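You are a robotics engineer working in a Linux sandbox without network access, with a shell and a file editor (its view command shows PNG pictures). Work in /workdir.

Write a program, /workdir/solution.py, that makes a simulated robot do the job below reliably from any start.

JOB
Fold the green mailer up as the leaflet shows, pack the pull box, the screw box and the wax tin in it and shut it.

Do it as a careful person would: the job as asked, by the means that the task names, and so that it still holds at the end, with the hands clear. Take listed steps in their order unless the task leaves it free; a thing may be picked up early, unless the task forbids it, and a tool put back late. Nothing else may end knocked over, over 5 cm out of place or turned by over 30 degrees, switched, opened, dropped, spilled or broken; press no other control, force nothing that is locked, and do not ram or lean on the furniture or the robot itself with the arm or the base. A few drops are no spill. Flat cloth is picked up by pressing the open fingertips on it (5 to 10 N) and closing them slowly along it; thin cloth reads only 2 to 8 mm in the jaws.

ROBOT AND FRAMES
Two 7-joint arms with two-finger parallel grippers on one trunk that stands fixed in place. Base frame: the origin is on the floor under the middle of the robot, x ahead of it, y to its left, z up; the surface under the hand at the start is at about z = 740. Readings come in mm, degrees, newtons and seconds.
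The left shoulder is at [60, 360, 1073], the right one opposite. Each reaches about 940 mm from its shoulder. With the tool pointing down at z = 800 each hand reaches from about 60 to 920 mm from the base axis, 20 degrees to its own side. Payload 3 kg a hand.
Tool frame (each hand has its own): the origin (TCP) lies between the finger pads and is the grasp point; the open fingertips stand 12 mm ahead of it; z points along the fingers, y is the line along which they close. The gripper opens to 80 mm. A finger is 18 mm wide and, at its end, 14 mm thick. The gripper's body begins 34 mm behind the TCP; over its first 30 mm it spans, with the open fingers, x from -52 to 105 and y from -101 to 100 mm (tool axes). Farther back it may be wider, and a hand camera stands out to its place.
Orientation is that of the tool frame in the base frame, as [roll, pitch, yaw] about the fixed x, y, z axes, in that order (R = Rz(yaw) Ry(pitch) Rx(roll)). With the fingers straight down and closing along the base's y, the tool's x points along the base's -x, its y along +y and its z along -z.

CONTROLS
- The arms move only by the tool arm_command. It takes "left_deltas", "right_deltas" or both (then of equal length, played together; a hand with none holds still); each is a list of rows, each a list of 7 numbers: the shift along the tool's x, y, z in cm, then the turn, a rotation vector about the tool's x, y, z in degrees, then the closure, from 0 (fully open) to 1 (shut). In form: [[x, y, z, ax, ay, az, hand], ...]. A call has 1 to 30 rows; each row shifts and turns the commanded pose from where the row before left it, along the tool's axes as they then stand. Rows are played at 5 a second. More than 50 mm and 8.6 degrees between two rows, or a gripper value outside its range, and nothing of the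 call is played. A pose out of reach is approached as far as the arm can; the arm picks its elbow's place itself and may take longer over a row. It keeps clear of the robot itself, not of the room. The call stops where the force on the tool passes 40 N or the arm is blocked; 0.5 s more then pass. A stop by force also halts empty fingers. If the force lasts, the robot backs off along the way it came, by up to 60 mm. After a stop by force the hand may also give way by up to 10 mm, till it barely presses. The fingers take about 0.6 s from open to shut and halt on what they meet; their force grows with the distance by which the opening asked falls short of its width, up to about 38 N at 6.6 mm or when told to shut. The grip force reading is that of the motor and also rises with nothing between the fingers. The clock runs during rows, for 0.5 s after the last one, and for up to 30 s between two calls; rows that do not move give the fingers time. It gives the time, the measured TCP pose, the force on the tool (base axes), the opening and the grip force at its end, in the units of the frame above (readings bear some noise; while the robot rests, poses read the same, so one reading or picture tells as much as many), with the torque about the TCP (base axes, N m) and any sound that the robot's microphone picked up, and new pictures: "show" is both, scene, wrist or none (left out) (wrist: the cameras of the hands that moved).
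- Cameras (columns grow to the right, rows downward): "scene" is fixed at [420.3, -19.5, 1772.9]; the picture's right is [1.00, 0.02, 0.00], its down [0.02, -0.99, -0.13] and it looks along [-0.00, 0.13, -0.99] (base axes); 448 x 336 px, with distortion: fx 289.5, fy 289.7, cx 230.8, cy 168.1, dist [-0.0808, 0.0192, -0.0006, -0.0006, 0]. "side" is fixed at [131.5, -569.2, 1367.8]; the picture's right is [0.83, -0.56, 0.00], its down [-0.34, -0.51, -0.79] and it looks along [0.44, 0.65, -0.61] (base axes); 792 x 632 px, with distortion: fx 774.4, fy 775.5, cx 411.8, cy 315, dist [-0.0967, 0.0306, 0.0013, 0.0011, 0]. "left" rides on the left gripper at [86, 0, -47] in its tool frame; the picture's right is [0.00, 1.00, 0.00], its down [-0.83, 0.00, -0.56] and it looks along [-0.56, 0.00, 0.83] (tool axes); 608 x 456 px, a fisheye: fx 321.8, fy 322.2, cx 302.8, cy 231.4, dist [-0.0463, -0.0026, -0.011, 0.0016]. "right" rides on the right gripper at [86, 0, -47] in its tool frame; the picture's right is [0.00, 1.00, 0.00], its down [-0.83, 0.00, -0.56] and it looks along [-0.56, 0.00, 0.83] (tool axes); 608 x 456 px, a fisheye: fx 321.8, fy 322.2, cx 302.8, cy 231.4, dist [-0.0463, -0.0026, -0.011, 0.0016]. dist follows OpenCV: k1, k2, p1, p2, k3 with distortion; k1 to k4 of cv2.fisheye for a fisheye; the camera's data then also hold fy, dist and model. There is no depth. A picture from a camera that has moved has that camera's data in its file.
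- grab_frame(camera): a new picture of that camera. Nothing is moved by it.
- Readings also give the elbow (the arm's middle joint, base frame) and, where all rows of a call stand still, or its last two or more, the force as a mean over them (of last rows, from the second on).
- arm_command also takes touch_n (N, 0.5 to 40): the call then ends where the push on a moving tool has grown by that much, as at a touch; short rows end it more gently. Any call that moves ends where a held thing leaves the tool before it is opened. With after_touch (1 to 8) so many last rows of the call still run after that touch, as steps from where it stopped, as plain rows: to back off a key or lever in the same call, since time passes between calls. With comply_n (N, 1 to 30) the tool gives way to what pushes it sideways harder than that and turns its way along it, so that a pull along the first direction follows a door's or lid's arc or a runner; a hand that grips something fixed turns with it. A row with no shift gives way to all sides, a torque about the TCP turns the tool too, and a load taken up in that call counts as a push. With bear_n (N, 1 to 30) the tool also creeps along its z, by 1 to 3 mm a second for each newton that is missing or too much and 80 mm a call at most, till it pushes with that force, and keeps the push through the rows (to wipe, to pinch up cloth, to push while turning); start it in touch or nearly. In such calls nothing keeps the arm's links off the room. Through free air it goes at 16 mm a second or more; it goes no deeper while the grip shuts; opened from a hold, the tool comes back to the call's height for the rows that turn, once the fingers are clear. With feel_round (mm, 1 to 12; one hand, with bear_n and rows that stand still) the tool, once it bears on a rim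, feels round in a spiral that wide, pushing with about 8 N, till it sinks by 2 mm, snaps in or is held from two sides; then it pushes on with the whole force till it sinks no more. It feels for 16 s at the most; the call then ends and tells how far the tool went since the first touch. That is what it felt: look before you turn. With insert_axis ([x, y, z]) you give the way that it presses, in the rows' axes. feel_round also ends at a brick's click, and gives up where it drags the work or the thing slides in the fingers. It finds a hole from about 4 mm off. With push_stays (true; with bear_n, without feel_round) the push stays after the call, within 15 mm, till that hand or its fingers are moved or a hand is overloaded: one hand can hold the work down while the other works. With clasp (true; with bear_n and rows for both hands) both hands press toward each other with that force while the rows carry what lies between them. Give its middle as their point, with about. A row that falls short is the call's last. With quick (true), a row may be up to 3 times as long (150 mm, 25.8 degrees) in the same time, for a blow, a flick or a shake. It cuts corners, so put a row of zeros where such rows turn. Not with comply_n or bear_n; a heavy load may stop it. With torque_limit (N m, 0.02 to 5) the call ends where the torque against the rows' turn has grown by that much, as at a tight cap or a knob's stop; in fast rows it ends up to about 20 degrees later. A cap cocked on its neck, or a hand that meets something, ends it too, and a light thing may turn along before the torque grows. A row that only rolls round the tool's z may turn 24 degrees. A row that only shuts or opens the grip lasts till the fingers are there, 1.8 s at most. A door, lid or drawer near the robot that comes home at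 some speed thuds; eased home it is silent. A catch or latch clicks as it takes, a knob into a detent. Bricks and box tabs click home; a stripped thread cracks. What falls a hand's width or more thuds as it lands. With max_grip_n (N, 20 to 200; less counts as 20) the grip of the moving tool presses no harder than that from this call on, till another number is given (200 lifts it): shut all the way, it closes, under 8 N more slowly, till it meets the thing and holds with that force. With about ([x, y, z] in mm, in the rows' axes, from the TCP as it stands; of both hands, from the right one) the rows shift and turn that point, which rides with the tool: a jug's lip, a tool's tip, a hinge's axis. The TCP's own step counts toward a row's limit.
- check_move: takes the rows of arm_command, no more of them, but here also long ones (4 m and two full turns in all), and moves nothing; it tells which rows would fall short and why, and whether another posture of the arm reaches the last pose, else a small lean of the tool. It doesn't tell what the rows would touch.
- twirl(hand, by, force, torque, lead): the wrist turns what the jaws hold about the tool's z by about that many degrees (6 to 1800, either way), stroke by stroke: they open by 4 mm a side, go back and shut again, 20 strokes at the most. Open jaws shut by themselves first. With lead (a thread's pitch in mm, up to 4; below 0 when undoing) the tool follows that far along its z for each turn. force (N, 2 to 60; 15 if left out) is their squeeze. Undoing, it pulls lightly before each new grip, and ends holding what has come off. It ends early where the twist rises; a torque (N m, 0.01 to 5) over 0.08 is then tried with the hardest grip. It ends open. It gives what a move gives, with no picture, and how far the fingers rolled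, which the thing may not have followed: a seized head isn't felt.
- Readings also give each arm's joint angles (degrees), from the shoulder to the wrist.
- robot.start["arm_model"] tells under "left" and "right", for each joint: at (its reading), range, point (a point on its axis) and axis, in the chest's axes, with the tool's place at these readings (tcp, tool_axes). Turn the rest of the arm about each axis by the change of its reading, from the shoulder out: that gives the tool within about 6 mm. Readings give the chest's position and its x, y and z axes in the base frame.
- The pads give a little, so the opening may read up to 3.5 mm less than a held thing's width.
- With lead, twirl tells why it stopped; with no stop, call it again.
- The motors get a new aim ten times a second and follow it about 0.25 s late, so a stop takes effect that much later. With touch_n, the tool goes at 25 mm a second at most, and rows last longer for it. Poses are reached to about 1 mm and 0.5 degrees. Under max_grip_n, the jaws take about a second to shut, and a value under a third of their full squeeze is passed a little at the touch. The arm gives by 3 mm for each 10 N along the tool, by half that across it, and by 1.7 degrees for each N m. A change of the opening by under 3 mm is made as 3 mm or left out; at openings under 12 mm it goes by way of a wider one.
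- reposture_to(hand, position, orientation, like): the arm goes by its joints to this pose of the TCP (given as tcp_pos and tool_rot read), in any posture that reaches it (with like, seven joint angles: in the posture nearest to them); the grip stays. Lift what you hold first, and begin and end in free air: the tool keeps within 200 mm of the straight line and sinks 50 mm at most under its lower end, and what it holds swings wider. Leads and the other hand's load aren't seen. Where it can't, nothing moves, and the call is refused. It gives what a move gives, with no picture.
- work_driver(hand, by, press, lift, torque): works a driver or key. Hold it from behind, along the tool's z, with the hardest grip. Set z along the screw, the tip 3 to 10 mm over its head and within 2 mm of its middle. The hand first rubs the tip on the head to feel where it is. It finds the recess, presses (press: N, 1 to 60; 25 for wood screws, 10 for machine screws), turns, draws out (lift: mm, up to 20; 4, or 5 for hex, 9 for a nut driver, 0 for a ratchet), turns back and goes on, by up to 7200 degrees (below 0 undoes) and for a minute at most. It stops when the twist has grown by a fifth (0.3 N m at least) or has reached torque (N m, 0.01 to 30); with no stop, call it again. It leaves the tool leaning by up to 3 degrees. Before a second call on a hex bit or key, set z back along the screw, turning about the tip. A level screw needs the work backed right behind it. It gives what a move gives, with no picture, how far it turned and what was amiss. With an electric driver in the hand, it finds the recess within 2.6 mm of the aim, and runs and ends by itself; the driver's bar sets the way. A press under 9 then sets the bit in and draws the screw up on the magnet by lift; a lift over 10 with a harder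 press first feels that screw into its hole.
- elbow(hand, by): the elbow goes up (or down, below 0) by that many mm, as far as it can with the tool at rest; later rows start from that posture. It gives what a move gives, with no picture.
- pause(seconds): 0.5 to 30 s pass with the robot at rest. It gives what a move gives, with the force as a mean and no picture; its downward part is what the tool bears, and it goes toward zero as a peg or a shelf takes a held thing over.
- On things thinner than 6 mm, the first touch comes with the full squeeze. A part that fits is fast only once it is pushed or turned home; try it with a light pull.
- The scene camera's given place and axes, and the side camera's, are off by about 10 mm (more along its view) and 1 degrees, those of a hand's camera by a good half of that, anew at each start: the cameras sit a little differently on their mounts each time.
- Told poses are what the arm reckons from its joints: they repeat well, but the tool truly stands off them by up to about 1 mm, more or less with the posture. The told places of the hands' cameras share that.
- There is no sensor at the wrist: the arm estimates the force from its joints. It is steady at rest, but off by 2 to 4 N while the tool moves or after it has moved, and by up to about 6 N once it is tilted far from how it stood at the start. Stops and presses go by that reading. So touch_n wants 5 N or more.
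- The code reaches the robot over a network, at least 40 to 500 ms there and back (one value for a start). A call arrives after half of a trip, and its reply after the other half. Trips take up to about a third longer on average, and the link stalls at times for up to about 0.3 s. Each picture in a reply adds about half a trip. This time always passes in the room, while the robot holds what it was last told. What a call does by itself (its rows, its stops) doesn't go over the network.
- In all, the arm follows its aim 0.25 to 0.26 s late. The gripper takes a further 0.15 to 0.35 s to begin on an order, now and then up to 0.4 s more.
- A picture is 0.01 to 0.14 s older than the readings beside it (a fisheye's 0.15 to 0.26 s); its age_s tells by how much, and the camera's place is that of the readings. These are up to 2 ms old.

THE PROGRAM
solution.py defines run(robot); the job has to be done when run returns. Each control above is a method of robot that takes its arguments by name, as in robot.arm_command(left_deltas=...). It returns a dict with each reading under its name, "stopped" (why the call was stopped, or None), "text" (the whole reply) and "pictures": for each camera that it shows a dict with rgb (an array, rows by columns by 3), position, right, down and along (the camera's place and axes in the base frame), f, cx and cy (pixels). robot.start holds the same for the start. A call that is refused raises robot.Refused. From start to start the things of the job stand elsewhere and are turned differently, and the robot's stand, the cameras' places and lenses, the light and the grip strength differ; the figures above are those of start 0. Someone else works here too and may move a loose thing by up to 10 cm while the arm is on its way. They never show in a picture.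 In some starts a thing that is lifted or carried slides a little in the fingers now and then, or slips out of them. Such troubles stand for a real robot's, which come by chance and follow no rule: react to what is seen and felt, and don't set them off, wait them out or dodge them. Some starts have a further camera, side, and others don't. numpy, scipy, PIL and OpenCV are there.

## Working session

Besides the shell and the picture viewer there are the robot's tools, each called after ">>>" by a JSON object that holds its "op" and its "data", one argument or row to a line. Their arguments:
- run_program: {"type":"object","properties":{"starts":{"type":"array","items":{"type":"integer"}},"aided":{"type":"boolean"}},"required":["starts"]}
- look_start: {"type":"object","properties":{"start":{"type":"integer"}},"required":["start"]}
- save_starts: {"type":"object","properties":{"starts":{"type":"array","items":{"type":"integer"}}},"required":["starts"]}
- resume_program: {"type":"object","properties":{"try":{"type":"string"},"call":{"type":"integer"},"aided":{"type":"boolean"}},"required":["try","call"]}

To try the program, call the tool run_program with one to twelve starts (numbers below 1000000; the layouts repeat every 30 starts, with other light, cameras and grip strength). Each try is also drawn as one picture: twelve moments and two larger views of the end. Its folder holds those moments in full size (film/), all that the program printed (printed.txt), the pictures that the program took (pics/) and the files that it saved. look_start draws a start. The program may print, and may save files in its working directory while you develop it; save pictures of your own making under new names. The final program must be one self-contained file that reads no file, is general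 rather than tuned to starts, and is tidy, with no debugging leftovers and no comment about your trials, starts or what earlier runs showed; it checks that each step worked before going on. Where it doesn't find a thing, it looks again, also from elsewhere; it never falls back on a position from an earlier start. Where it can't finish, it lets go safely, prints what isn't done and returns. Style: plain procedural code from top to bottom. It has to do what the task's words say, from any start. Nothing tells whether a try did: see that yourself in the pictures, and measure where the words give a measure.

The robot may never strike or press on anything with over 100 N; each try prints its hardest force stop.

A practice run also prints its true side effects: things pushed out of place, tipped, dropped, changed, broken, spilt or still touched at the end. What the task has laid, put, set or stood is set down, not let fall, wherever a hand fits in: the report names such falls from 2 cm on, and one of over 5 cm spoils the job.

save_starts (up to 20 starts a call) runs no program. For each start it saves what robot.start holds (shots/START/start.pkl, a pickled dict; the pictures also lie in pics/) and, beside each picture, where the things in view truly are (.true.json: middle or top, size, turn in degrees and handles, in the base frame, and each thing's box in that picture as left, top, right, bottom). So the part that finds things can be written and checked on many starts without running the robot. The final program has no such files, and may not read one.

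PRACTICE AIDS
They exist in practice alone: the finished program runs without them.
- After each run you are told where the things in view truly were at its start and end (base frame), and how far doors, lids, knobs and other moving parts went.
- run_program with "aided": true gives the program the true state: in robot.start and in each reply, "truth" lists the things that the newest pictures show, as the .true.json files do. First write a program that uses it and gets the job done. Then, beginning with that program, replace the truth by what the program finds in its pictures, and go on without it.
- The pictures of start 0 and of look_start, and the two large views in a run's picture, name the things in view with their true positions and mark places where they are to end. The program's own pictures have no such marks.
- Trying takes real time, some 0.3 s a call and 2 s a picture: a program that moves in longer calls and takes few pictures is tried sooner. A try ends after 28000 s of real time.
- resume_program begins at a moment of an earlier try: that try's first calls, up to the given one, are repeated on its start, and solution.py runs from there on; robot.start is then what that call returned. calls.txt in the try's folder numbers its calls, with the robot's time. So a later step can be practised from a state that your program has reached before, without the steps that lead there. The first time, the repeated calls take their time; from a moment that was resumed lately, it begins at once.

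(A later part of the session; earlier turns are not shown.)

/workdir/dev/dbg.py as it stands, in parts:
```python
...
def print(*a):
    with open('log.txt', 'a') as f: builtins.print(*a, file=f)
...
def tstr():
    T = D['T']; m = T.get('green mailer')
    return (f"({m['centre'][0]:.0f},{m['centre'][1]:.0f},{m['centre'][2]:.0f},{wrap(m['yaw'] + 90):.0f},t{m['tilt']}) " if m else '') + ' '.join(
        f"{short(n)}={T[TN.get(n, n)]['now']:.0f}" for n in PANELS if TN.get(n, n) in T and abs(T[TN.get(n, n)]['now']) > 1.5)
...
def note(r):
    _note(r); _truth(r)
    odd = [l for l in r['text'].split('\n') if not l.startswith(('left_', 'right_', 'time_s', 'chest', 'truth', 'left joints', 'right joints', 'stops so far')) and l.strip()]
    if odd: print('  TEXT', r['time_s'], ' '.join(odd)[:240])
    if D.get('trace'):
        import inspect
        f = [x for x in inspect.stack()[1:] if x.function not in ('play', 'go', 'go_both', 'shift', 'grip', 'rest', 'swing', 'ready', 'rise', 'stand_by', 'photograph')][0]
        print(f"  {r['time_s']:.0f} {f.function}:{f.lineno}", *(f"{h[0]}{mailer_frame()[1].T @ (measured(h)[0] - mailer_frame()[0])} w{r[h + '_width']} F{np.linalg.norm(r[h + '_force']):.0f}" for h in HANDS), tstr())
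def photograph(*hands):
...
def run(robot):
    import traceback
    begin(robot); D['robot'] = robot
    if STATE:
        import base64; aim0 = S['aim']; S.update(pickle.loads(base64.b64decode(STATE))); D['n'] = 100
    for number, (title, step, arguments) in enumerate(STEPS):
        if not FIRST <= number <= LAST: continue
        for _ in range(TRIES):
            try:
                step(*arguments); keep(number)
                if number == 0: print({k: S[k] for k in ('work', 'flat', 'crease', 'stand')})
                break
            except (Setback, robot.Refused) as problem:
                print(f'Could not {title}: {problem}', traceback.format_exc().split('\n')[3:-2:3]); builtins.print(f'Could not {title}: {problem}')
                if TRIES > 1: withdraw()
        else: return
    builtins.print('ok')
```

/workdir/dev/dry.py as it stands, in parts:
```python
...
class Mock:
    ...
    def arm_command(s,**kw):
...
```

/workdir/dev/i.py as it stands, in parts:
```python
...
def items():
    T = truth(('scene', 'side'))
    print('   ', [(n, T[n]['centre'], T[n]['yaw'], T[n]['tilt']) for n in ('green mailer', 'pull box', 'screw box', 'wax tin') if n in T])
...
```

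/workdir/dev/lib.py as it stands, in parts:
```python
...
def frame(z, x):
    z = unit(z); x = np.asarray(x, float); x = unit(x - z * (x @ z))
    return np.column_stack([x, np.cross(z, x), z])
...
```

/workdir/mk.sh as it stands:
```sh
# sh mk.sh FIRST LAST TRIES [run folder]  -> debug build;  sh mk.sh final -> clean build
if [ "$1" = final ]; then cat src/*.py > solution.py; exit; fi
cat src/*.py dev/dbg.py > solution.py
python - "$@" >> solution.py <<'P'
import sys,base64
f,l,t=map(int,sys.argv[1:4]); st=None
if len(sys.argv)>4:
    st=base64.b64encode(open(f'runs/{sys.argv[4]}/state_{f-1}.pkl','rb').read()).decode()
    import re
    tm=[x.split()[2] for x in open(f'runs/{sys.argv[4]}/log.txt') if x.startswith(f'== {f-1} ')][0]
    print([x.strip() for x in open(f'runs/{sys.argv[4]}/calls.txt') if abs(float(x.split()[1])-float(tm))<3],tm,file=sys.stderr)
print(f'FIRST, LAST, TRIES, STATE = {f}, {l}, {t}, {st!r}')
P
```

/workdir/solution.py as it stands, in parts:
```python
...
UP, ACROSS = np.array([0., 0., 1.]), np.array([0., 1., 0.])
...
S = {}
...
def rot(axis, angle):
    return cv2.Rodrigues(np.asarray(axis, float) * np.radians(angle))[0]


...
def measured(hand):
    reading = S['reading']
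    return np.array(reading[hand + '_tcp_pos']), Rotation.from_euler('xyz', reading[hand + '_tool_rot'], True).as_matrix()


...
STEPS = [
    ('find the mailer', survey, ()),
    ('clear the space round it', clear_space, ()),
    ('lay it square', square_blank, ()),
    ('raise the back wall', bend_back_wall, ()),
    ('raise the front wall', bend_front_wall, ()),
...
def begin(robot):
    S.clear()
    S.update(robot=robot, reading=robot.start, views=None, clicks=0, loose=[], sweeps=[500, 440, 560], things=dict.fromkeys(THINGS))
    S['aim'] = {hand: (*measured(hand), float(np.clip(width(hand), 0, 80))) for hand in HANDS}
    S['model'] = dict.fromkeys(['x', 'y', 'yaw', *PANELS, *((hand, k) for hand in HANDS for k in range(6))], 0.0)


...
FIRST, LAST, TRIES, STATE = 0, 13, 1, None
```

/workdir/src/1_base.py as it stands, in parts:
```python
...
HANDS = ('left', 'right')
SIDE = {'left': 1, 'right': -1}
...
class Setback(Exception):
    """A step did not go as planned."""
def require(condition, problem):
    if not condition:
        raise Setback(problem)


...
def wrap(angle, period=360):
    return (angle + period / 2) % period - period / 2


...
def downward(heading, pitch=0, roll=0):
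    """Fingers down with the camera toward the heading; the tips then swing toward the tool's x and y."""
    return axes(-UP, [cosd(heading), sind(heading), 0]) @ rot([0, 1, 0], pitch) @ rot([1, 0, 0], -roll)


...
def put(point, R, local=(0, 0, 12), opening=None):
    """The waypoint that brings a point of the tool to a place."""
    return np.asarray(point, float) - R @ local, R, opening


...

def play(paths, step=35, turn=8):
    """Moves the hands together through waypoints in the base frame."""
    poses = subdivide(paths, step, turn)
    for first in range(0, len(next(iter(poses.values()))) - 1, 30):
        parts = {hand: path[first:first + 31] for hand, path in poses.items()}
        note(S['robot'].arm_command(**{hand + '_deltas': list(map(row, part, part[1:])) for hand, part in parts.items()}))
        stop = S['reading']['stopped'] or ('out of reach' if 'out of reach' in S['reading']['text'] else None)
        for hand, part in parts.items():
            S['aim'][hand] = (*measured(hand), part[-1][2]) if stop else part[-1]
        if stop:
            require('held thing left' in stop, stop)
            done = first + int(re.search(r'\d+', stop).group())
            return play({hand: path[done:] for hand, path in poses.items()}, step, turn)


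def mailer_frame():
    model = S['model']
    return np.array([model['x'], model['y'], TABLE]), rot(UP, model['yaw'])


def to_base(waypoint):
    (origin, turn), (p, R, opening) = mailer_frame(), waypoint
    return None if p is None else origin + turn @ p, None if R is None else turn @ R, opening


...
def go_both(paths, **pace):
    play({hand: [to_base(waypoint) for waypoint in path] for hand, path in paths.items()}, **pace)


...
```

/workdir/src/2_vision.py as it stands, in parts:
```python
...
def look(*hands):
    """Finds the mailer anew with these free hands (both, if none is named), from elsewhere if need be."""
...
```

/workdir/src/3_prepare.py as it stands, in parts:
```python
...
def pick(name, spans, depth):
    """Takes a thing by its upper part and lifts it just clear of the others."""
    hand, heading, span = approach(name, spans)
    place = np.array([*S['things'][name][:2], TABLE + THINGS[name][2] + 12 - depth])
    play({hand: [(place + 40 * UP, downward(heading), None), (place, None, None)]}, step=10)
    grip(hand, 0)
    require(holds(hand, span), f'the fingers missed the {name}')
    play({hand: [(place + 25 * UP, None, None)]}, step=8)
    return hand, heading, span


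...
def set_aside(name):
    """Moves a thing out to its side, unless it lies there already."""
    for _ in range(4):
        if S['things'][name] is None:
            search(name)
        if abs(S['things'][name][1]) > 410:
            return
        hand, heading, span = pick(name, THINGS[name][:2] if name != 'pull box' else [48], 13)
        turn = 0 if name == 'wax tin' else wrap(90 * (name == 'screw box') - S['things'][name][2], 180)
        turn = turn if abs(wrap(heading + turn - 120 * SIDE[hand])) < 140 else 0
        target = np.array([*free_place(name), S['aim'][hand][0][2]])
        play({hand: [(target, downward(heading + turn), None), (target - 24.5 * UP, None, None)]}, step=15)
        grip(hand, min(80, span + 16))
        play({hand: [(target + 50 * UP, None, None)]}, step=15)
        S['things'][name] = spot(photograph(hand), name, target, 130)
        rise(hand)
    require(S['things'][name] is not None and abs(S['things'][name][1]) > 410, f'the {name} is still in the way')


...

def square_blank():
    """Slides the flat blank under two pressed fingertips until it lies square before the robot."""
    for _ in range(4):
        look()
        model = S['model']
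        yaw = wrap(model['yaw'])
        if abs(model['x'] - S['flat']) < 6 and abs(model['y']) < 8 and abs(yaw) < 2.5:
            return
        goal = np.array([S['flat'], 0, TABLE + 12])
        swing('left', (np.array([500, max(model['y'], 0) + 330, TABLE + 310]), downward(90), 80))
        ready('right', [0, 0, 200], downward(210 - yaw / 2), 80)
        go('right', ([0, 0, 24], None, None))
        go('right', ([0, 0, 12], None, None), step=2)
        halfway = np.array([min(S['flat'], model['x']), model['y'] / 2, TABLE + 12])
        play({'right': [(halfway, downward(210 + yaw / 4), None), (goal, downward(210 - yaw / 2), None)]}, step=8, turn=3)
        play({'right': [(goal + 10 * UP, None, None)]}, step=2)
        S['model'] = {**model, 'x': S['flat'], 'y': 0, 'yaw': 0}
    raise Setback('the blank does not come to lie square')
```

```bash
cd /workdir; grep -ln "bear_n" -r dev runs/*/solution.py 2>/dev/null | head; ls runs/042_start0 runs/003* | head -60; ls runs; grep -h -i -B2 -A12 "bear_n" -r dev | head -80
```

```text
dev/lib.py
runs/005_start2/solution.py
runs/006_start2/solution.py
runs/007_start2/solution.py
runs/008_start2/solution.py
runs/009_start2/solution.py
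runs/010_start2/solution.py
runs/011_start2/solution.py
runs/012_start2/solution.py
runs/013_start2/solution.py
runs/003_start2:
blank0.pkl
blank1.pkl
blank2.pkl
blank3.pkl
blank4.pkl
calls.txt
film
film.png
leaf0.pkl
leaf1.pkl
leaf2.pkl
leaf3.pkl
leaf4.pkl
leaf5.pkl
leaf6.pkl
pics
printed.txt
solution.py

runs/042_start0:
calls.txt
film
film.png
log.txt
pics
printed.txt
solution.py
state_0.pkl
state_1.pkl
v000.pkl
v001.pkl
v002.pkl
v003.pkl
v004.pkl
v005.pkl
v006.pkl
v007.pkl
v008.pkl
v009.pkl
v010.pkl
v011.pkl
v012.pkl
v013.pkl
v014.pkl
v015.pkl
v016.pkl
v017.pkl
v018.pkl
v019.pkl
v020.pkl
v021.pkl
v022.pkl
003_start2
004_start2
005_start2
006_start2
007_start2
008_start2
009_start2
010_start2
011_start2
012_start2
013_start2
014_start2
015_start2
016_start2
017_start2
018_start2
019_start2
020_start2
021_start2
022_start2
023_start2
024_start2
025_start2
026_start2
027_start2
028_start2
029_start2
030_start2
031_start2
032_start2
033_start2
034_start2
035_start2
036_start2
037_start2
038_start2
039_start2
040_start2
041_start0
041_start14
042_start0
042_start14
        return play({h: [cur[h]] for h in paths}, step, astep, **kw)
    for h in paths: S['cmd'][h] = cur[h]
    if r['stopped'] or 'bear_n' in kw or 'comply_n' in kw:
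        if r['stopped']: print('  stopped:', r['stopped'])
        for h in (HANDS if r['stopped'] else paths): sync(h)
    return r
def go(h, p=None, R=None, g=None, **kw): return play({h: [(p, R, g)]}, **kw)
def wait(t=0.5):
    S['last'] = S['robot'].pause(seconds=t); return S['last']
# box frame
def truth(cams=('side',)):
    T = {}
    for c in cams:
        r = S['robot'].grab_frame(camera=c)
        for t in r.get('truth') or []: T[t['name'].replace('green mailer ', '')] = t
```

```bash
cd /workdir; grep -n -B12 -A10 "bear_n" runs/005_start2/solution.py | tail -50; cat runs/005_start2/printed.txt | cut -c1-250 | head -30
```

```text
31-            rv = Rot.from_matrix(R0.T @ R).as_rotvec()
32-            n = int(max(n, np.ceil(np.linalg.norm(p - p0) / step), np.ceil(np.degrees(np.linalg.norm(rv)) / astep)))
33-            seg[h] = (p - p0, rv, R0, g); cur[h] = (p, R, g)
34-        for h, (d, rv, Rc, g) in seg.items():
35-            for i in range(n):
36-                rows[h].append([float(v) for v in (*(Rc.T @ d / n / 10), *np.degrees(rv / n), g)])
37-                Rc = Rc @ Rot.from_rotvec(rv / n).as_matrix()
38-    N = len(next(iter(rows.values())))
39-    for i in range(0, N, 30):
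40-        r = S['last'] = S['robot'].arm_command(**{h + '_deltas': rows[h][i:i + 30] for h in rows}, **kw)
41-        if r['stopped']: break
42-    for h in paths: S['cmd'][h] = cur[h]
43:    if r['stopped'] or 'bear_n' in kw or 'comply_n' in kw:
44-        if r['stopped']: print('  stopped:', r['stopped'])
45-        for h in paths: sync(h)
46-    return r
47-def go(h, p=None, R=None, g=None, **kw): return play({h: [(p, R, g)]}, **kw)
48-def wait(t=0.5):
49-    S['last'] = S['robot'].pause(seconds=t); return S['last']
50-# box frame
51-def truth(cams=('side',)):
52-    T = {}
53-    for c in cams:
above t=2.4 | l [ 36.9  29.4 129.6] e[ 0.  -0.6 -0.2] F[0.3 1.9 0. ] | r [ 281.4 -354.2  311.9] e[ 0.1 -0.2 -0.2] F[ 0.5  0.4 -0.7]
low t=3.8 | l [37.4 29.8 30. ] e[ 0.5 -0.2  0.2] F[-0.4  0.4  2.6] | r [ 281.2 -354.   312.1] e[-0.1 -0.   0. ] F[ 0.4  0.3 -1.1]
low t=5.0 | l [37.2 30.1 30.2] e[0.3 0.1 0.4] F[-0.3  0.5  2.4] | r [ 281.3 -354.   312. ] e[ 0.   0.  -0.1] F[ 0.5  0.4 -1.1]
z10 t=5.8 | l [37.1 30.2 20.3] e[0.2 0.2 0.5] F[0.6 1.2 1.6]
z9 t=6.7 | l [36.9 30.3 19. ] e[0.1 0.3 0.2] F[0.2 0.5 1. ]
z8 t=7.5 | l [37.2 30.1 18.2] e[0.3 0.1 0.4] F[-0.1  0.3  1.8]
z7 t=8.4 | l [37.2 30.1 18.1] e[0.3 0.1 1.3] F[-0.7  0.6  4. ]
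z6 t=9.2 | l [37.2 30.1 18. ] e[0.3 0.1 2.2] F[-1.7  1.2  7.4]
z5 t=10.1 | l [37.2 30.1 17.9] e[0.3 0.1 3.1] F[-2.6  1.6 10.5]
z4 t=10.9 | l [37.3 30.1 17.9] e[0.4 0.1 4.1] F[-3.6  1.9 13.7]
z3 t=11.8 | l [37.3 30.1 17.8] e[0.4 0.1 5. ] F[-4.5  2.4 17. ]
zero t=12.7 | l [37.3 30.1 17.8] e[0.4 0.1 5. ] F[-4.4  2.3 17. ] | r [ 281.  -354.   312.2] e[-0.3 -0.   0.1] F[ 0.6  1.2 -1. ]
pause t=15.3 | l [37.4 30.  17.8] e[0.5 0.  5. ] F[-4.2  2.3 16.9] | r [ 281.  -354.   312.2] e[-0.3 -0.   0.1] F[ 0.6  1.2 -1. ]
r above t=19.8 | l [37.5 30.  17.8] e[0.6 0.  5. ] F[-3.8  1.3 16.4] | r [-150.2  -29.6  199.9] e[-0.2  0.4 -0.1] F[ 1.7 -1.1 -0.2]
r low t=21.6 | l [37.5 30.  17.8] e[0.6 0.  5. ] F[-4.1  1.8 17.2] | r [-130.1  -29.7   25. ] e[-0.1  0.3  0. ] F[ 2.2 -0.6 -0.4]
z15 t=22.5 | l [37.5 29.9 17.8] e[ 0.6 -0.1  5. ] F[-3.7  2.  16.1] | r [-129.7  -29.5   14.2] e[ 0.3  0.5 -0.8] F[ 1.9  1.2 -0.5]
z14 t=23.3 | l [37.5 29.9 17.8] e[ 0.6 -0.1  5. ] F[-3.7  2.2 16.6] | r [-130.   -29.5   14.4] e[0.  0.5 0.4] F[ 2.   1.1 -0.4]
z13 t=24.2 | l [37.6 29.9 17.8] e[ 0.7 -0.1  5. ] F[-3.7  2.1 16.7] | r [-130.2  -29.5   13.3] e[-0.2  0.5  0.3] F[ 1.2  1.1 -0.4]
z12 t=25.0 | l [37.6 29.9 17.8] e[ 0.7 -0.1  5. ] F[-3.7  2.1 16.7] | r [-130.3  -29.6   12.8] e[-0.3  0.4  0.8] F[0.7 1.4 0.1]
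z11 t=25.9 | l [37.6 29.9 17.8] e[ 0.7 -0.1  5. ] F[-3.6  2.1 16.6] | r [-130.3  -29.6   12.8] e[-0.3  0.4  1.8] F[ 1.  -0.   4.4]
z10 t=26.7 | l [37.6 29.9 17.8] e[ 0.7 -0.1  5. ] F[-3.4  2.1 16.3] | r [-130.3  -29.6   12.8] e[-0.3  0.4  2.8] F[ 0.7 -0.7  7.2]
z12.8 t=27.6 | l [37.6 29.9 17.8] e[ 0.7 -0.1  5. ] F[-3.6  2.1 16.6] | r [-130.5  -29.8   12.8] e[-0.5  0.2  0. ] F[ 1.   2.1 -0.9]
     ([380.0, 88.0, 741.0], -95.0, 0) 
u-126 t=28.7 | l [37.6 29.9 17.8] e[ 0.7 -0.1  5. ] F[-3.7  2.3 16.8] | r [-126.3  -30.    12.7] e[-0.3  0.  -0.1] F[-0.1  1.1  0.2]
u-125 t=29.5 | l [37.6 29.9 17.8] e[ 0.7 -0.1  5. ] F[-3.6  2.1 16.6] | r [-125.3  -29.6   13. ] e[-0.3  0.4  0.2] F[-0.5  1.4 -0.2]
u-124 t=30.4 | l [37.7 29.9 17.8] e[ 0.8 -0.1  5. ] F[-3.5  2.  16.5] | r [-124.6  -29.6   13. ] e[-0.6  0.4  0.2] F[-0.5  0.7 -0.4]
u-123 t=31.2 | l [37.7 29.9 17.8] e[ 0.8 -0.1  5. ] F[-3.4  1.9 16.4] | r [-124.4  -29.4   13. ] e[-1.4  0.6  0.2] F[-2.5  0.9 -0.4]
u-122 t=32.1 | l [38.2 29.8 18. ] e[ 1.3 -0.2  5.2] F[-2.   2.6 15.9] | r [-123.4  -29.6   13. ] e[-1.4  0.4  0.2] F[-4.   1.3  0.2]
u-121 t=32.9 | l [38.7 29.7 18.1] e[ 1.8 -0.3  5.3] F[-1.7  1.8 15.3] | r [-122.6  -29.8   12.7] e[-1.6  0.2 -0.1] F[-5.8  2.1 -0.2]
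     ([382.0, 88.0, 741.0], -95.0, 0) 
```

```bash
cd /workdir; python - <<'P'
import re
s=open('mk.sh').read()
s=s.replace("cat src/*.py dev/dbg.py > solution.py","cat src/*.py dev/dbg.py > solution.py; if [ -n \"$X\" ]; then cat dev/$X.py >> solution.py; fi")
open('mk.sh','w').write(s)
P
cat > dev/x1.py <<'P'

def raw(hand, dp, n, dyaw=0, **kw):
    p, R, o = S['aim'][hand]
    poses = [(p + np.array(dp) * k / n, rot(UP, dyaw * k / n) @ R, o) for k in range(n + 1)]
    r = S['robot'].arm_command(**{hand + '_deltas': list(map(row, poses, poses[1:]))}, **kw)
    note(r); S['aim'][hand] = (*measured(hand), o) if (r['stopped'] or kw) else poses[-1]
    print('   ', dp, n, kw, r[hand + '_tcp_pos'], r[hand + '_tool_rot'], r[hand + '_force'], r[hand + '_joint angles'] if hand + '_joint angles' in r else [k for k in r])
def exp():
    for k in range(3): raw('right', [0, -6, 0], 3)
    for k in range(4): raw('right', [6, 0, 0], 3)
    raw('right', [0, 0, 0], 3, bear_n=6)
    raw('right', [30, 0, 0], 8, bear_n=6)
    raw('right', [0, -30, 0], 8, bear_n=6)
    raw('right', [0, 0, 0], 8, dyaw=14, bear_n=6)
    raw('right', [-30, 0, 0], 8, bear_n=6)
    raw('right', [30, 0, 0], 8, bear_n=3)
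STEPS[2] = ('x', exp, ())
_b = run
def run(robot):
    global STATE
    begin(robot); S['model'].update(x=371, y=56, yaw=0)
    p, R, o = S['aim']['right']; S['aim']['right'] = (np.array([p[0], p[1], 752.]), R, o)
    exp()
P
X=x1 sh mk.sh 2 2 1
```

```text
(no output)
```

>>> {"op": "resume_program", "data": {
  "try": "042_start0",
  "call": 119,
  "aided": true
}}

```text
start 0: the program ran to its end; ended at 199 s after 13 calls; force stops 0; side effects: mailer is still touched; mailer back is still touched; picture: runs/043_start0/film.png
truly, at the start (base frame, mm): green mailer middle [371.0, 56.0, 741.0], turned -104.0 degrees; pull box middle [474.0, 386.0, 753.0], turned -145.0 degrees; green mailer inside top [375.0, 56.0, 743.0], turned -104.0 degrees; screw box middle [386.0, -200.0, 748.0], turned -69.0 degrees; wax tin middle [499.0, -234.0, 749.0], turned -90.0 degrees; green mailer left inner wall middle [416.0, 239.0, 741.0], turned to 0.0 degrees (shut 90.0, open 0.0); green mailer left back ear middle [481.0, 148.0, 741.0], turned to 0.0 degrees (shut 90.0, open 0.0); green mailer left wall top middle [408.0, 208.0, 741.0], turned to 0.0 degrees (shut 90.0, open 0.0); green mailer left outer wall middle [400.0, 176.0, 741.0], turned to -0.0 degrees (shut 90.0, open 0.0); green mailer left lid wing middle [562.0, 116.0, 741.0], turned to 0.0 degrees (shut 90.0, open 0.0); green mailer left front ear middle [316.0, 188.0, 741.0], turned to -0.0 degrees (shut 90.0, open 0.0); green mailer back wall middle [455.0, 36.0, 741.0], turned to -0.0 degrees (shut 90.0, open 0.0); green mailer lid middle [537.0, 16.0, 741.0], turned to -0.0 degrees (shut 90.0, open 0.0); green mailer right lid wing middle [513.0, -85.0, 741.0], turned to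 0.0 degrees (shut 90.0, open 0.0); green mailer front wall middle [288.0, 77.0, 741.0], turned to 0.0 degrees (shut 90.0, open 0.0); green mailer tuck flap middle [615.0, -3.0, 741.0], turned to -0.0 degrees (shut 90.0, open 0.0)
truly, at the end (base frame, mm): green mailer middle [394.0, 45.0, 741.0], turned -101.0 degrees; pull box middle [478.0, 440.0, 753.0], turned -180.0 degrees; green mailer inside top [398.0, 44.0, 743.0], turned -101.0 degrees; screw box middle [560.0, -440.0, 748.0], turned -91.0 degrees; wax tin middle [439.0, -440.0, 749.0], turned -93.0 degrees; green mailer back wall middle [478.0, 28.0, 741.0], turned to 0.0 degrees (shut 90.0, open 0.0); green mailer right back ear middle [455.0, -84.0, 742.0], turned to 0.1 degrees (shut 90.0, open 0.0); green mailer right outer wall middle [370.0, -76.0, 742.0], turned to 0.0 degrees (shut 90.0, open 0.0); green mailer front wall middle [310.0, 61.0, 742.0], turned to 0.1 degrees (shut 90.0, open 0.0); green mailer right wall top middle [364.0, -108.0, 742.0], turned to -0.0 degrees (shut 90.0, open 0.0); green mailer lid middle [561.0, 12.0, 742.0], turned to 0.0 degrees (shut 90.0, open 0.0); green mailer right front ear middle [288.0, -51.0, 742.0], turned to 0.0 degrees (shut 90.0, open 0.0); green mailer left back ear middle [499.0, 141.0, 742.0], turned to 0.0 degrees (shut 90.0, open 0.0); green mailer right lid wing middle [542.0, -90.0, 742.0], turned to 0.0 degrees (shut 90.0, open 0.0); green mailer left outer wall middle [418.0, 165.0, 742.0], turned to 0.1 degrees (shut 90.0, open 0.0); green mailer right inner wall middle [357.0, -140.0, 742.0], turned to -0.0 degrees (shut 90.0, open 0.0)
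truly, parts that move: green mailer left inner wall turns from 90 (shut) to 0 (open) degrees: 0 at the start, 0 to 0 on the way, 0 at the end; green mailer left back ear turns from 90 (shut) to 0 (open) degrees: 0 at the start, 0 to 0 on the way, 0 at the end; green mailer left wall top turns from 90 (shut) to 0 (open) degrees: 0 at the start, 0 to 0 on the way, -0 at the end; green mailer left outer wall turns from 90 (shut) to 0 (open) degrees: -0 at the start, -0 to 0.1 on the way, 0.1 at the end; green mailer left lid wing turns from 90 (shut) to 0 (open) degrees: 0 at the start, 0 to 0 on the way, 0 at the end; green mailer left front ear turns from 90 (shut) to 0 (open) degrees: -0 at the start, -0 to -0 on the way, 0 at the end; green mailer back wall turns from 90 (shut) to 0 (open) degrees: -0 at the start, -0 to -0 on the way, 0 at the end; green mailer lid turns from 90 (shut) to 0 (open) degrees: -0 at the start, -0 to -0 on the way, 0 at the end
```

```bash
cd /workdir; cut -c1-260 runs/043_start0/log.txt
```

```text
  180 raw:1275 l[128.8 329.2 310.1] w80.0 F2 r[-0.2 -4.2 14.9] w79.8 F7 (371,55,741,-14,t0) 
    [0, -6, 0] 3 {} [370.8, 51.8, 754.9] [180.0, 0.2, -156.7] [0.9, 4.7, 5.3] [37.7, 31.7, 12.4, 130.9, -20.7, 19.0, 44.7]
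  181 raw:1275 l[128.8 329.2 310.1] w80.0 F2 r[-0.3 -9.9 14.9] w79.9 F7 (371,52,741,-13,t0) 
    [0, -6, 0] 3 {} [370.7, 46.1, 754.9] [180.0, 0.2, -156.8] [1.6, 4.6, 5.1] [37.3, 31.3, 12.3, 131.8, -20.8, 18.4, 44.5]
  183 raw:1275 l[128.8 329.2 310.1] w80.0 F2 r[ -0.3 -16.   15. ] w80.0 F10 (371,49,741,-13,t0) 
    [0, -6, 0] 3 {} [370.7, 40.0, 755.0] [180.0, 0.1, -156.8] [-1.3, 5.3, 7.9] [36.9, 30.8, 12.2, 132.8, -20.9, 17.9, 44.1]
  184 raw:1275 l[128.8 329.2 310.1] w80.0 F2 r[  4.  -17.6  14.7] w80.0 F10 (373,49,741,-13,t0) 
    [6, 0, 0] 3 {} [375.0, 38.4, 754.7] [180.0, 0.0, -156.8] [-4.3, 2.7, 9.0] [36.3, 31.0, 12.4, 132.4, -20.7, 18.3, 43.4]
  185 raw:1275 l[128.6 329.1 310.2] w80.0 F2 r[ 11.  -18.   14.9] w80.0 F12 (377,50,741,-13,t0) 
    [6, 0, 0] 3 {} [382.0, 38.0, 754.9] [180.0, 0.0, -156.8] [-4.5, -0.9, 10.9] [35.6, 31.4, 12.5, 131.6, -20.5, 18.8, 42.6]
  186 raw:1275 l[128.7 329.2 310.2] w80.0 F2 r[ 16.  -18.1  14.9] w80.0 F11 (379,50,741,-13,t0) 
    [6, 0, 0] 3 {} [387.0, 37.9, 754.9] [180.0, 0.0, -156.8] [-5.6, 1.6, 9.1] [35.2, 31.7, 12.5, 131.0, -20.4, 19.1, 42.1]
  187 raw:1275 l[128.7 329.2 310.2] w80.0 F2 r[ 22.3 -17.7  14.8] w79.8 F10 (383,51,741,-13,t0) 
    [6, 0, 0] 3 {} [393.3, 38.3, 754.8] [180.0, 0.0, -156.7] [-4.1, 0.7, 9.5] [34.8, 32.1, 12.6, 130.1, -20.3, 19.5, 41.4]
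  188 raw:1275 l[128.8 329.2 310.1] w80.0 F2 r[ 23.  -17.9  14.9] w79.9 F6 (383,51,741,-13,t0) 
    [0, 0, 0] 3 {'bear_n': 6} [394.0, 38.1, 754.9] [-180.0, 0.0, -156.8] [-3.3, 1.6, 4.8] [34.8, 32.1, 12.5, 130.1, -20.3, 19.5, 41.4]
  191 raw:1275 l[128.7 329.2 310.2] w80.0 F2 r[ 52.6 -18.2  14.9] w79.9 F6 (397,54,741,-13,t0) 
    [30, 0, 0] 8 {'bear_n': 6} [423.6, 37.8, 754.9] [-180.0, 0.0, -156.8] [-2.4, 1.5, 5.8] [32.5, 33.9, 12.7, 126.3, -19.6, 21.6, 38.3]
  193 raw:1275 l[128.8 329.3 310.1] w80.0 F2 r[ 52.3 -47.1  14.7] w80.0 F8 (397,44,741,-13,t0) 
    [0, -30, 0] 8 {'bear_n': 6} [423.3, 8.9, 754.7] [-180.0, 0.1, -156.8] [-0.7, 4.7, 6.2] [30.4, 31.9, 12.3, 130.5, -20.1, 19.2, 36.6]
  195 raw:1275 l[128.8 329.2 310.1] w80.0 F2 r[ 52.9 -48.2  14.9] w80.0 F7 (396,43,741,-11,t0) 
    [0, 0, 0] 8 {'bear_n': 6} [423.9, 7.8, 754.9] [180.0, -0.1, -143.3] [1.7, 1.8, 6.5] [27.4, 32.3, 14.8, 130.3, -23.6, 19.9, 25.5]
  197 raw:1275 l[128.9 329.2 310.1] w80.0 F2 r[ 22.9 -48.6  14.8] w79.8 F7 (387,43,741,-11,t0) 
    [-30, 0, 0] 8 {'bear_n': 6} [393.9, 7.4, 754.8] [180.0, 0.0, -142.8] [3.7, 0.3, 5.8] [29.7, 30.3, 14.3, 134.4, -24.4, 17.6, 28.3]
  199 raw:1275 l[128.8 329.2 310.1] w80.0 F2 r[ 52.9 -48.3  15. ] w80.0 F3 (394,45,741,-11,t0) 
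    [30, 0, 0] 8 {'bear_n': 3} [423.9, 7.7, 755.0] [180.0, -0.1, -142.7] [-1.3, 0.6, 3.0] [27.4, 32.3, 14.7, 130.3, -23.5, 19.9, 24.9]
```

```bash
cd /workdir; python - <<'P'
def sub(f,a,b):
    s=open(f).read(); assert s.count(a)==1,(f,a,s.count(a)); open(f,'w').write(s.replace(a,b))
s=open('src/3_prepare.py').read()
i=s.index('def square_blank')
s=s[:i]+'''def square_blank():
    """Sets the fingertips in two opposite inner corners of the flat blank and steers it square before the robot."""
    def corner(side, gap, w=0.6):
        return put([side * diagonal * (72 + gap), side * (151 + gap), w], downward(90 * side), opening=0)

    for _ in range(4):
        look()
        x, y, yaw = S['model']['x'], S['model']['y'], wrap(S['model']['yaw'])
        if abs(x - S['flat']) < 6 and abs(y) < 10 and abs(yaw) < 3:
            return
        diagonal = 1 if yaw > 0 else -1
        go_both({hand: [corner(side, 10, 150), corner(side, 10, 12)] for hand, side in SIDE.items()})
        go_both({hand: [corner(side, 10), corner(side, 1.5)] for hand, side in SIDE.items()}, step=2)
        paths = {hand: [] for hand in HANDS}
        for share in np.linspace(0, 1, 13)[1:]:
            S['model'] = {**S['model'], 'x': x + (S['flat'] - x) * share ** (0.7 if x > S['flat'] else 2),
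                          'y': y * (1 - share), 'yaw': yaw * (1 - share)}
            for hand, side in SIDE.items():
                paths[hand].append(to_base(corner(side, 1.5)))
        play(paths, step=7, turn=3)
        go_both({hand: [corner(side, 8, 2), corner(side, 8, 12)] for hand, side in SIDE.items()}, step=3)
    raise Setback('the blank does not come to lie square')


'''
open('src/3_prepare.py','w').write(s)
sub('src/1_base.py','''def play(paths, step=35, turn=8):
    """Moves the hands together through waypoints in the base frame."""''','''def play(paths, step=35, turn=8, **limits):
    """Moves the hands together through waypoints in the base frame; an open hand may lose touch on the way."""''')
sub('src/1_base.py','''        note(S['robot'].arm_command(**{hand + '_deltas': list(map(row, part, part[1:])) for hand, part in parts.items()}))''',
'''        note(S['robot'].arm_command(**{hand + '_deltas': list(map(row, part, part[1:])) for hand, part in parts.items()}, **limits))''')
sub('src/1_base.py','''            require('held thing left' in stop, stop)
''','''            require('held thing left' in stop and all(S['aim'][hand][2] for hand in HANDS if hand in stop), stop)
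''')
sub('src/1_base.py',"poses.items()}, step, turn)","poses.items()}, step, turn, **limits)")
sub('src/3_prepare.py','''    play({hand: [(place + 40 * UP, downward(heading), None), (place, None, None)]}, step=10)
''','''    play({hand: [(place + 30 * UP, downward(heading), None)]}, step=15)
    play({hand: [(place, None, None)]}, step=5, touch_n=9)
''')
sub('src/3_prepare.py','''        play({hand: [(target, downward(heading + turn), None), (target - 24.5 * UP, None, None)]}, step=15)
''','''        play({hand: [(target, downward(heading + turn), None)]}, step=20)
        play({hand: [(target - 24.5 * UP, None, None)]}, step=6)
''')
sub('dev/dbg.py',"traceback.format_exc().split('\\n')[3:-2:3])","[f'{x.name}:{x.lineno}' for x in traceback.extract_tb(problem.__traceback__)])")
sub('dev/dbg.py',"""*(f"{h[0]}{mailer_frame()[1].T @ (measured(h)[0] - mailer_frame()[0])} w{r[h + '_width']} F{np.linalg.norm(r[h + '_force']):.0f}" for h in HANDS), tstr())""",
"""*(f"{h[0]}({','.join(f'{c:.1f}' for c in mailer_frame()[1].T @ (measured(h)[0] - mailer_frame()[0]))}) w{r[h + '_width']} F{np.linalg.norm(r[h + '_force']):.0f}" for h in HANDS if measured(h)[0][2] < 985), tstr()) if min(measured(h)[0][2] for h in HANDS) < 985 else None""")
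P
sh mk.sh 0 13 3
```

```text
(no output)
```

>>> {"op": "run_program", "data": {
  "starts": [0,14],
  "aided": true
}}

```text
start 0: the program ran to its end; ended at 704 s after 343 calls; force stops 0; side effects: none; picture: runs/044_start0/film.png
truly, at the start (base frame, mm): green mailer middle [371.0, 56.0, 741.0], turned -104.0 degrees; pull box middle [474.0, 386.0, 753.0], turned -145.0 degrees; green mailer inside top [375.0, 56.0, 743.0], turned -104.0 degrees; screw box middle [386.0, -200.0, 748.0], turned -69.0 degrees; wax tin middle [499.0, -234.0, 749.0], turned -90.0 degrees; green mailer left inner wall middle [416.0, 239.0, 741.0], turned to 0.0 degrees (shut 90.0, open 0.0); green mailer left back ear middle [481.0, 148.0, 741.0], turned to 0.0 degrees (shut 90.0, open 0.0); green mailer left wall top middle [408.0, 208.0, 741.0], turned to 0.0 degrees (shut 90.0, open 0.0); green mailer left outer wall middle [400.0, 176.0, 741.0], turned to -0.0 degrees (shut 90.0, open 0.0); green mailer left lid wing middle [562.0, 116.0, 741.0], turned to 0.0 degrees (shut 90.0, open 0.0); green mailer left front ear middle [316.0, 188.0, 741.0], turned to -0.0 degrees (shut 90.0, open 0.0); green mailer back wall middle [455.0, 36.0, 741.0], turned to -0.0 degrees (shut 90.0, open 0.0); green mailer lid middle [537.0, 16.0, 741.0], turned to -0.0 degrees (shut 90.0, open 0.0); green mailer right lid wing middle [513.0, -85.0, 741.0], turned to 0.0 degrees (shut 90.0, open 0.0); green mailer front wall middle [288.0, 77.0, 741.0], turned to 0.0 degrees (shut 90.0, open 0.0); green mailer tuck flap middle [615.0, -3.0, 741.0], turned to -0.0 degrees (shut 90.0, open 0.0)
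truly, at the end (base frame, mm): green mailer middle [380.0, -142.0, 797.0], turned -74.0 degrees; pull box middle [479.0, 440.0, 753.0], turned 180.0 degrees; green mailer inside top [382.0, -142.0, 793.0], turned -74.0 degrees; screw box middle [622.0, -440.0, 748.0], turned -90.0 degrees; wax tin middle [500.0, -440.0, 749.0], turned -88.0 degrees; green mailer right front ear middle [427.0, -224.0, 834.0], turned to 85.4 degrees (shut 90.0, open 0.0); green mailer right wall top middle [462.0, -253.0, 806.0], turned to 49.6 degrees (shut 90.0, open 0.0); green mailer right inner wall middle [466.0, -222.0, 808.0], turned to 60.0 degrees (shut 90.0, open 0.0); green mailer right outer wall middle [433.0, -243.0, 801.0], turned to 51.9 degrees (shut 90.0, open 0.0); green mailer front wall middle [397.0, -137.0, 859.0], turned to 88.3 degrees (shut 90.0, open 0.0); green mailer right back ear middle [442.0, -221.0, 766.0], turned to 82.6 degrees (shut 90.0, open 0.0); green mailer right lid wing middle [528.0, -207.0, 742.0], turned to 0.1 degrees (shut 90.0, open 0.0); green mailer left front ear middle [376.0, -48.0, 834.0], turned to 85.8 degrees (shut 90.0, open 0.0); green mailer back wall middle [418.0, -131.0, 742.0], turned to 79.6 degrees (shut 90.0, open 0.0); green mailer lid middle [499.0, -108.0, 742.0], turned to -0.2 degrees (shut 90.0, open 0.0); green mailer left inner wall middle [407.0, -27.0, 808.0], turned to 61.8 degrees (shut 90.0, open 0.0)
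truly, parts that move: green mailer left inner wall turns from 90 (shut) to 0 (open) degrees: 0 at the start, -0.1 to 109.9 on the way, 61.8 at the end; green mailer left back ear turns from 90 (shut) to 0 (open) degrees: 0 at the start, 0 to 134.7 on the way, 79.8 at the end; green mailer left wall top turns from 90 (shut) to 0 (open) degrees: 0 at the start, 0 to 98 on the way, 53 at the end; green mailer left outer wall turns from 90 (shut) to 0 (open) degrees: -0 at the start, -2.2 to 90.5 on the way, 48.1 at the end; green mailer left lid wing turns from 90 (shut) to 0 (open) degrees: 0 at the start, 0 to 0.2 on the way, 0.2 at the end; green mailer left front ear turns from 90 (shut) to 0 (open) degrees: -0 at the start, -44 to 145.6 on the way, 85.8 at the end; green mailer back wall turns from 90 (shut) to 0 (open) degrees: -0 at the start, -0 to 137.4 on the way, 79.6 at the end; green mailer lid turns from 90 (shut) to 0 (open) degrees: -0 at the start, -0.2 to 8.6 on the way, -0.2 at the end
Could not clear the space round it: stopped in row 4 (right hand): the held thing left the tool; the commanded pose is now the measured one
Could not fold the right side: the mailer does not look as it should
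Could not fold the right side: the mailer does not look as it should
Could not fold the right side: the mailer does not look as it should

start 14: the program ran to its end; ended at 754 s after 346 calls; force stops 0; side effects: mailer on the floor; picture: runs/044_start14/film.png
truly, at the start (base frame, mm): green mailer middle [614.0, -21.0, 741.0], turned -53.0 degrees; pull box middle [714.0, 364.0, 753.0], turned -85.0 degrees; green mailer inside top [617.0, -19.0, 743.0], turned -53.0 degrees; screw box middle [625.0, -254.0, 748.0], turned -103.0 degrees; wax tin middle [741.0, -304.0, 749.0], turned -94.0 degrees; green mailer right front ear middle [615.0, -164.0, 741.0], turned to -0.0 degrees (shut 90.0, open 0.0); green mailer right inner wall middle [727.0, -171.0, 741.0], turned to 0.0 degrees (shut 90.0, open 0.0); green mailer right wall top middle [708.0, -146.0, 741.0], turned to 0.0 degrees (shut 90.0, open 0.0); green mailer right outer wall middle [688.0, -119.0, 741.0], turned to -0.0 degrees (shut 90.0, open 0.0); green mailer left inner wall middle [500.0, 129.0, 741.0], turned to 0.0 degrees (shut 90.0, open 0.0); green mailer left wall top middle [520.0, 103.0, 741.0], turned to 0.0 degrees (shut 90.0, open 0.0); green mailer left back ear middle [612.0, 121.0, 741.0], turned to 0.0 degrees (shut 90.0, open 0.0); green mailer left outer wall middle [540.0, 77.0, 741.0], turned to -0.0 degrees (shut 90.0, open 0.0); green mailer front wall middle [545.0, -73.0, 741.0], turned to 0.0 degrees (shut 90.0, open 0.0); green mailer left lid wing middle [688.0, 165.0, 741.0], turned to 0.0 degrees (shut 90.0, open 0.0); green mailer right back ear middle [751.0, -62.0, 741.0], turned to 0.0 degrees (shut 90.0, open 0.0)
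truly, at the end (base frame, mm): green mailer middle [324.0, -159.0, 57.0], turned -81.0 degrees; pull box middle [679.0, 440.0, 753.0], turned -1.0 degrees; green mailer inside top [326.0, -159.0, 53.0], turned -81.0 degrees; screw box middle [562.0, -440.0, 748.0], turned -90.0 degrees; wax tin middle [681.0, -440.0, 749.0], turned -94.0 degrees
truly, parts that move: green mailer right front ear turns from 90 (shut) to 0 (open) degrees: -0 at the start, -43.5 to 146.5 on the way, 87.1 at the end; green mailer right inner wall turns from 90 (shut) to 0 (open) degrees: 0 at the start, -0.8 to 113.5 on the way, 68 at the end; green mailer right wall top turns from 90 (shut) to 0 (open) degrees: 0 at the start, -0.9 to 62.1 on the way, 34 at the end; green mailer right outer wall turns from 90 (shut) to 0 (open) degrees: -0 at the start, -1.8 to 90.5 on the way, 56.8 at the end; green mailer left inner wall turns from 90 (shut) to 0 (open) degrees: 0 at the start, -0.9 to 110.6 on the way, 59.8 at the end; green mailer left wall top turns from 90 (shut) to 0 (open) degrees: 0 at the start, -0.9 to 98.2 on the way, 52.9 at the end; green mailer left back ear turns from 90 (shut) to 0 (open) degrees: 0 at the start, 0 to 133 on the way, 77.8 at the end; green mailer left outer wall turns from 90 (shut) to 0 (open) degrees: -0 at the start, -1.9 to 90.5 on the way, 48.4 at the end
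Could not fold the right side: the right side wall did not close
Could not fold the right side: the mailer does not look as it should
Could not fold the right side: the mailer does not look as it should
```

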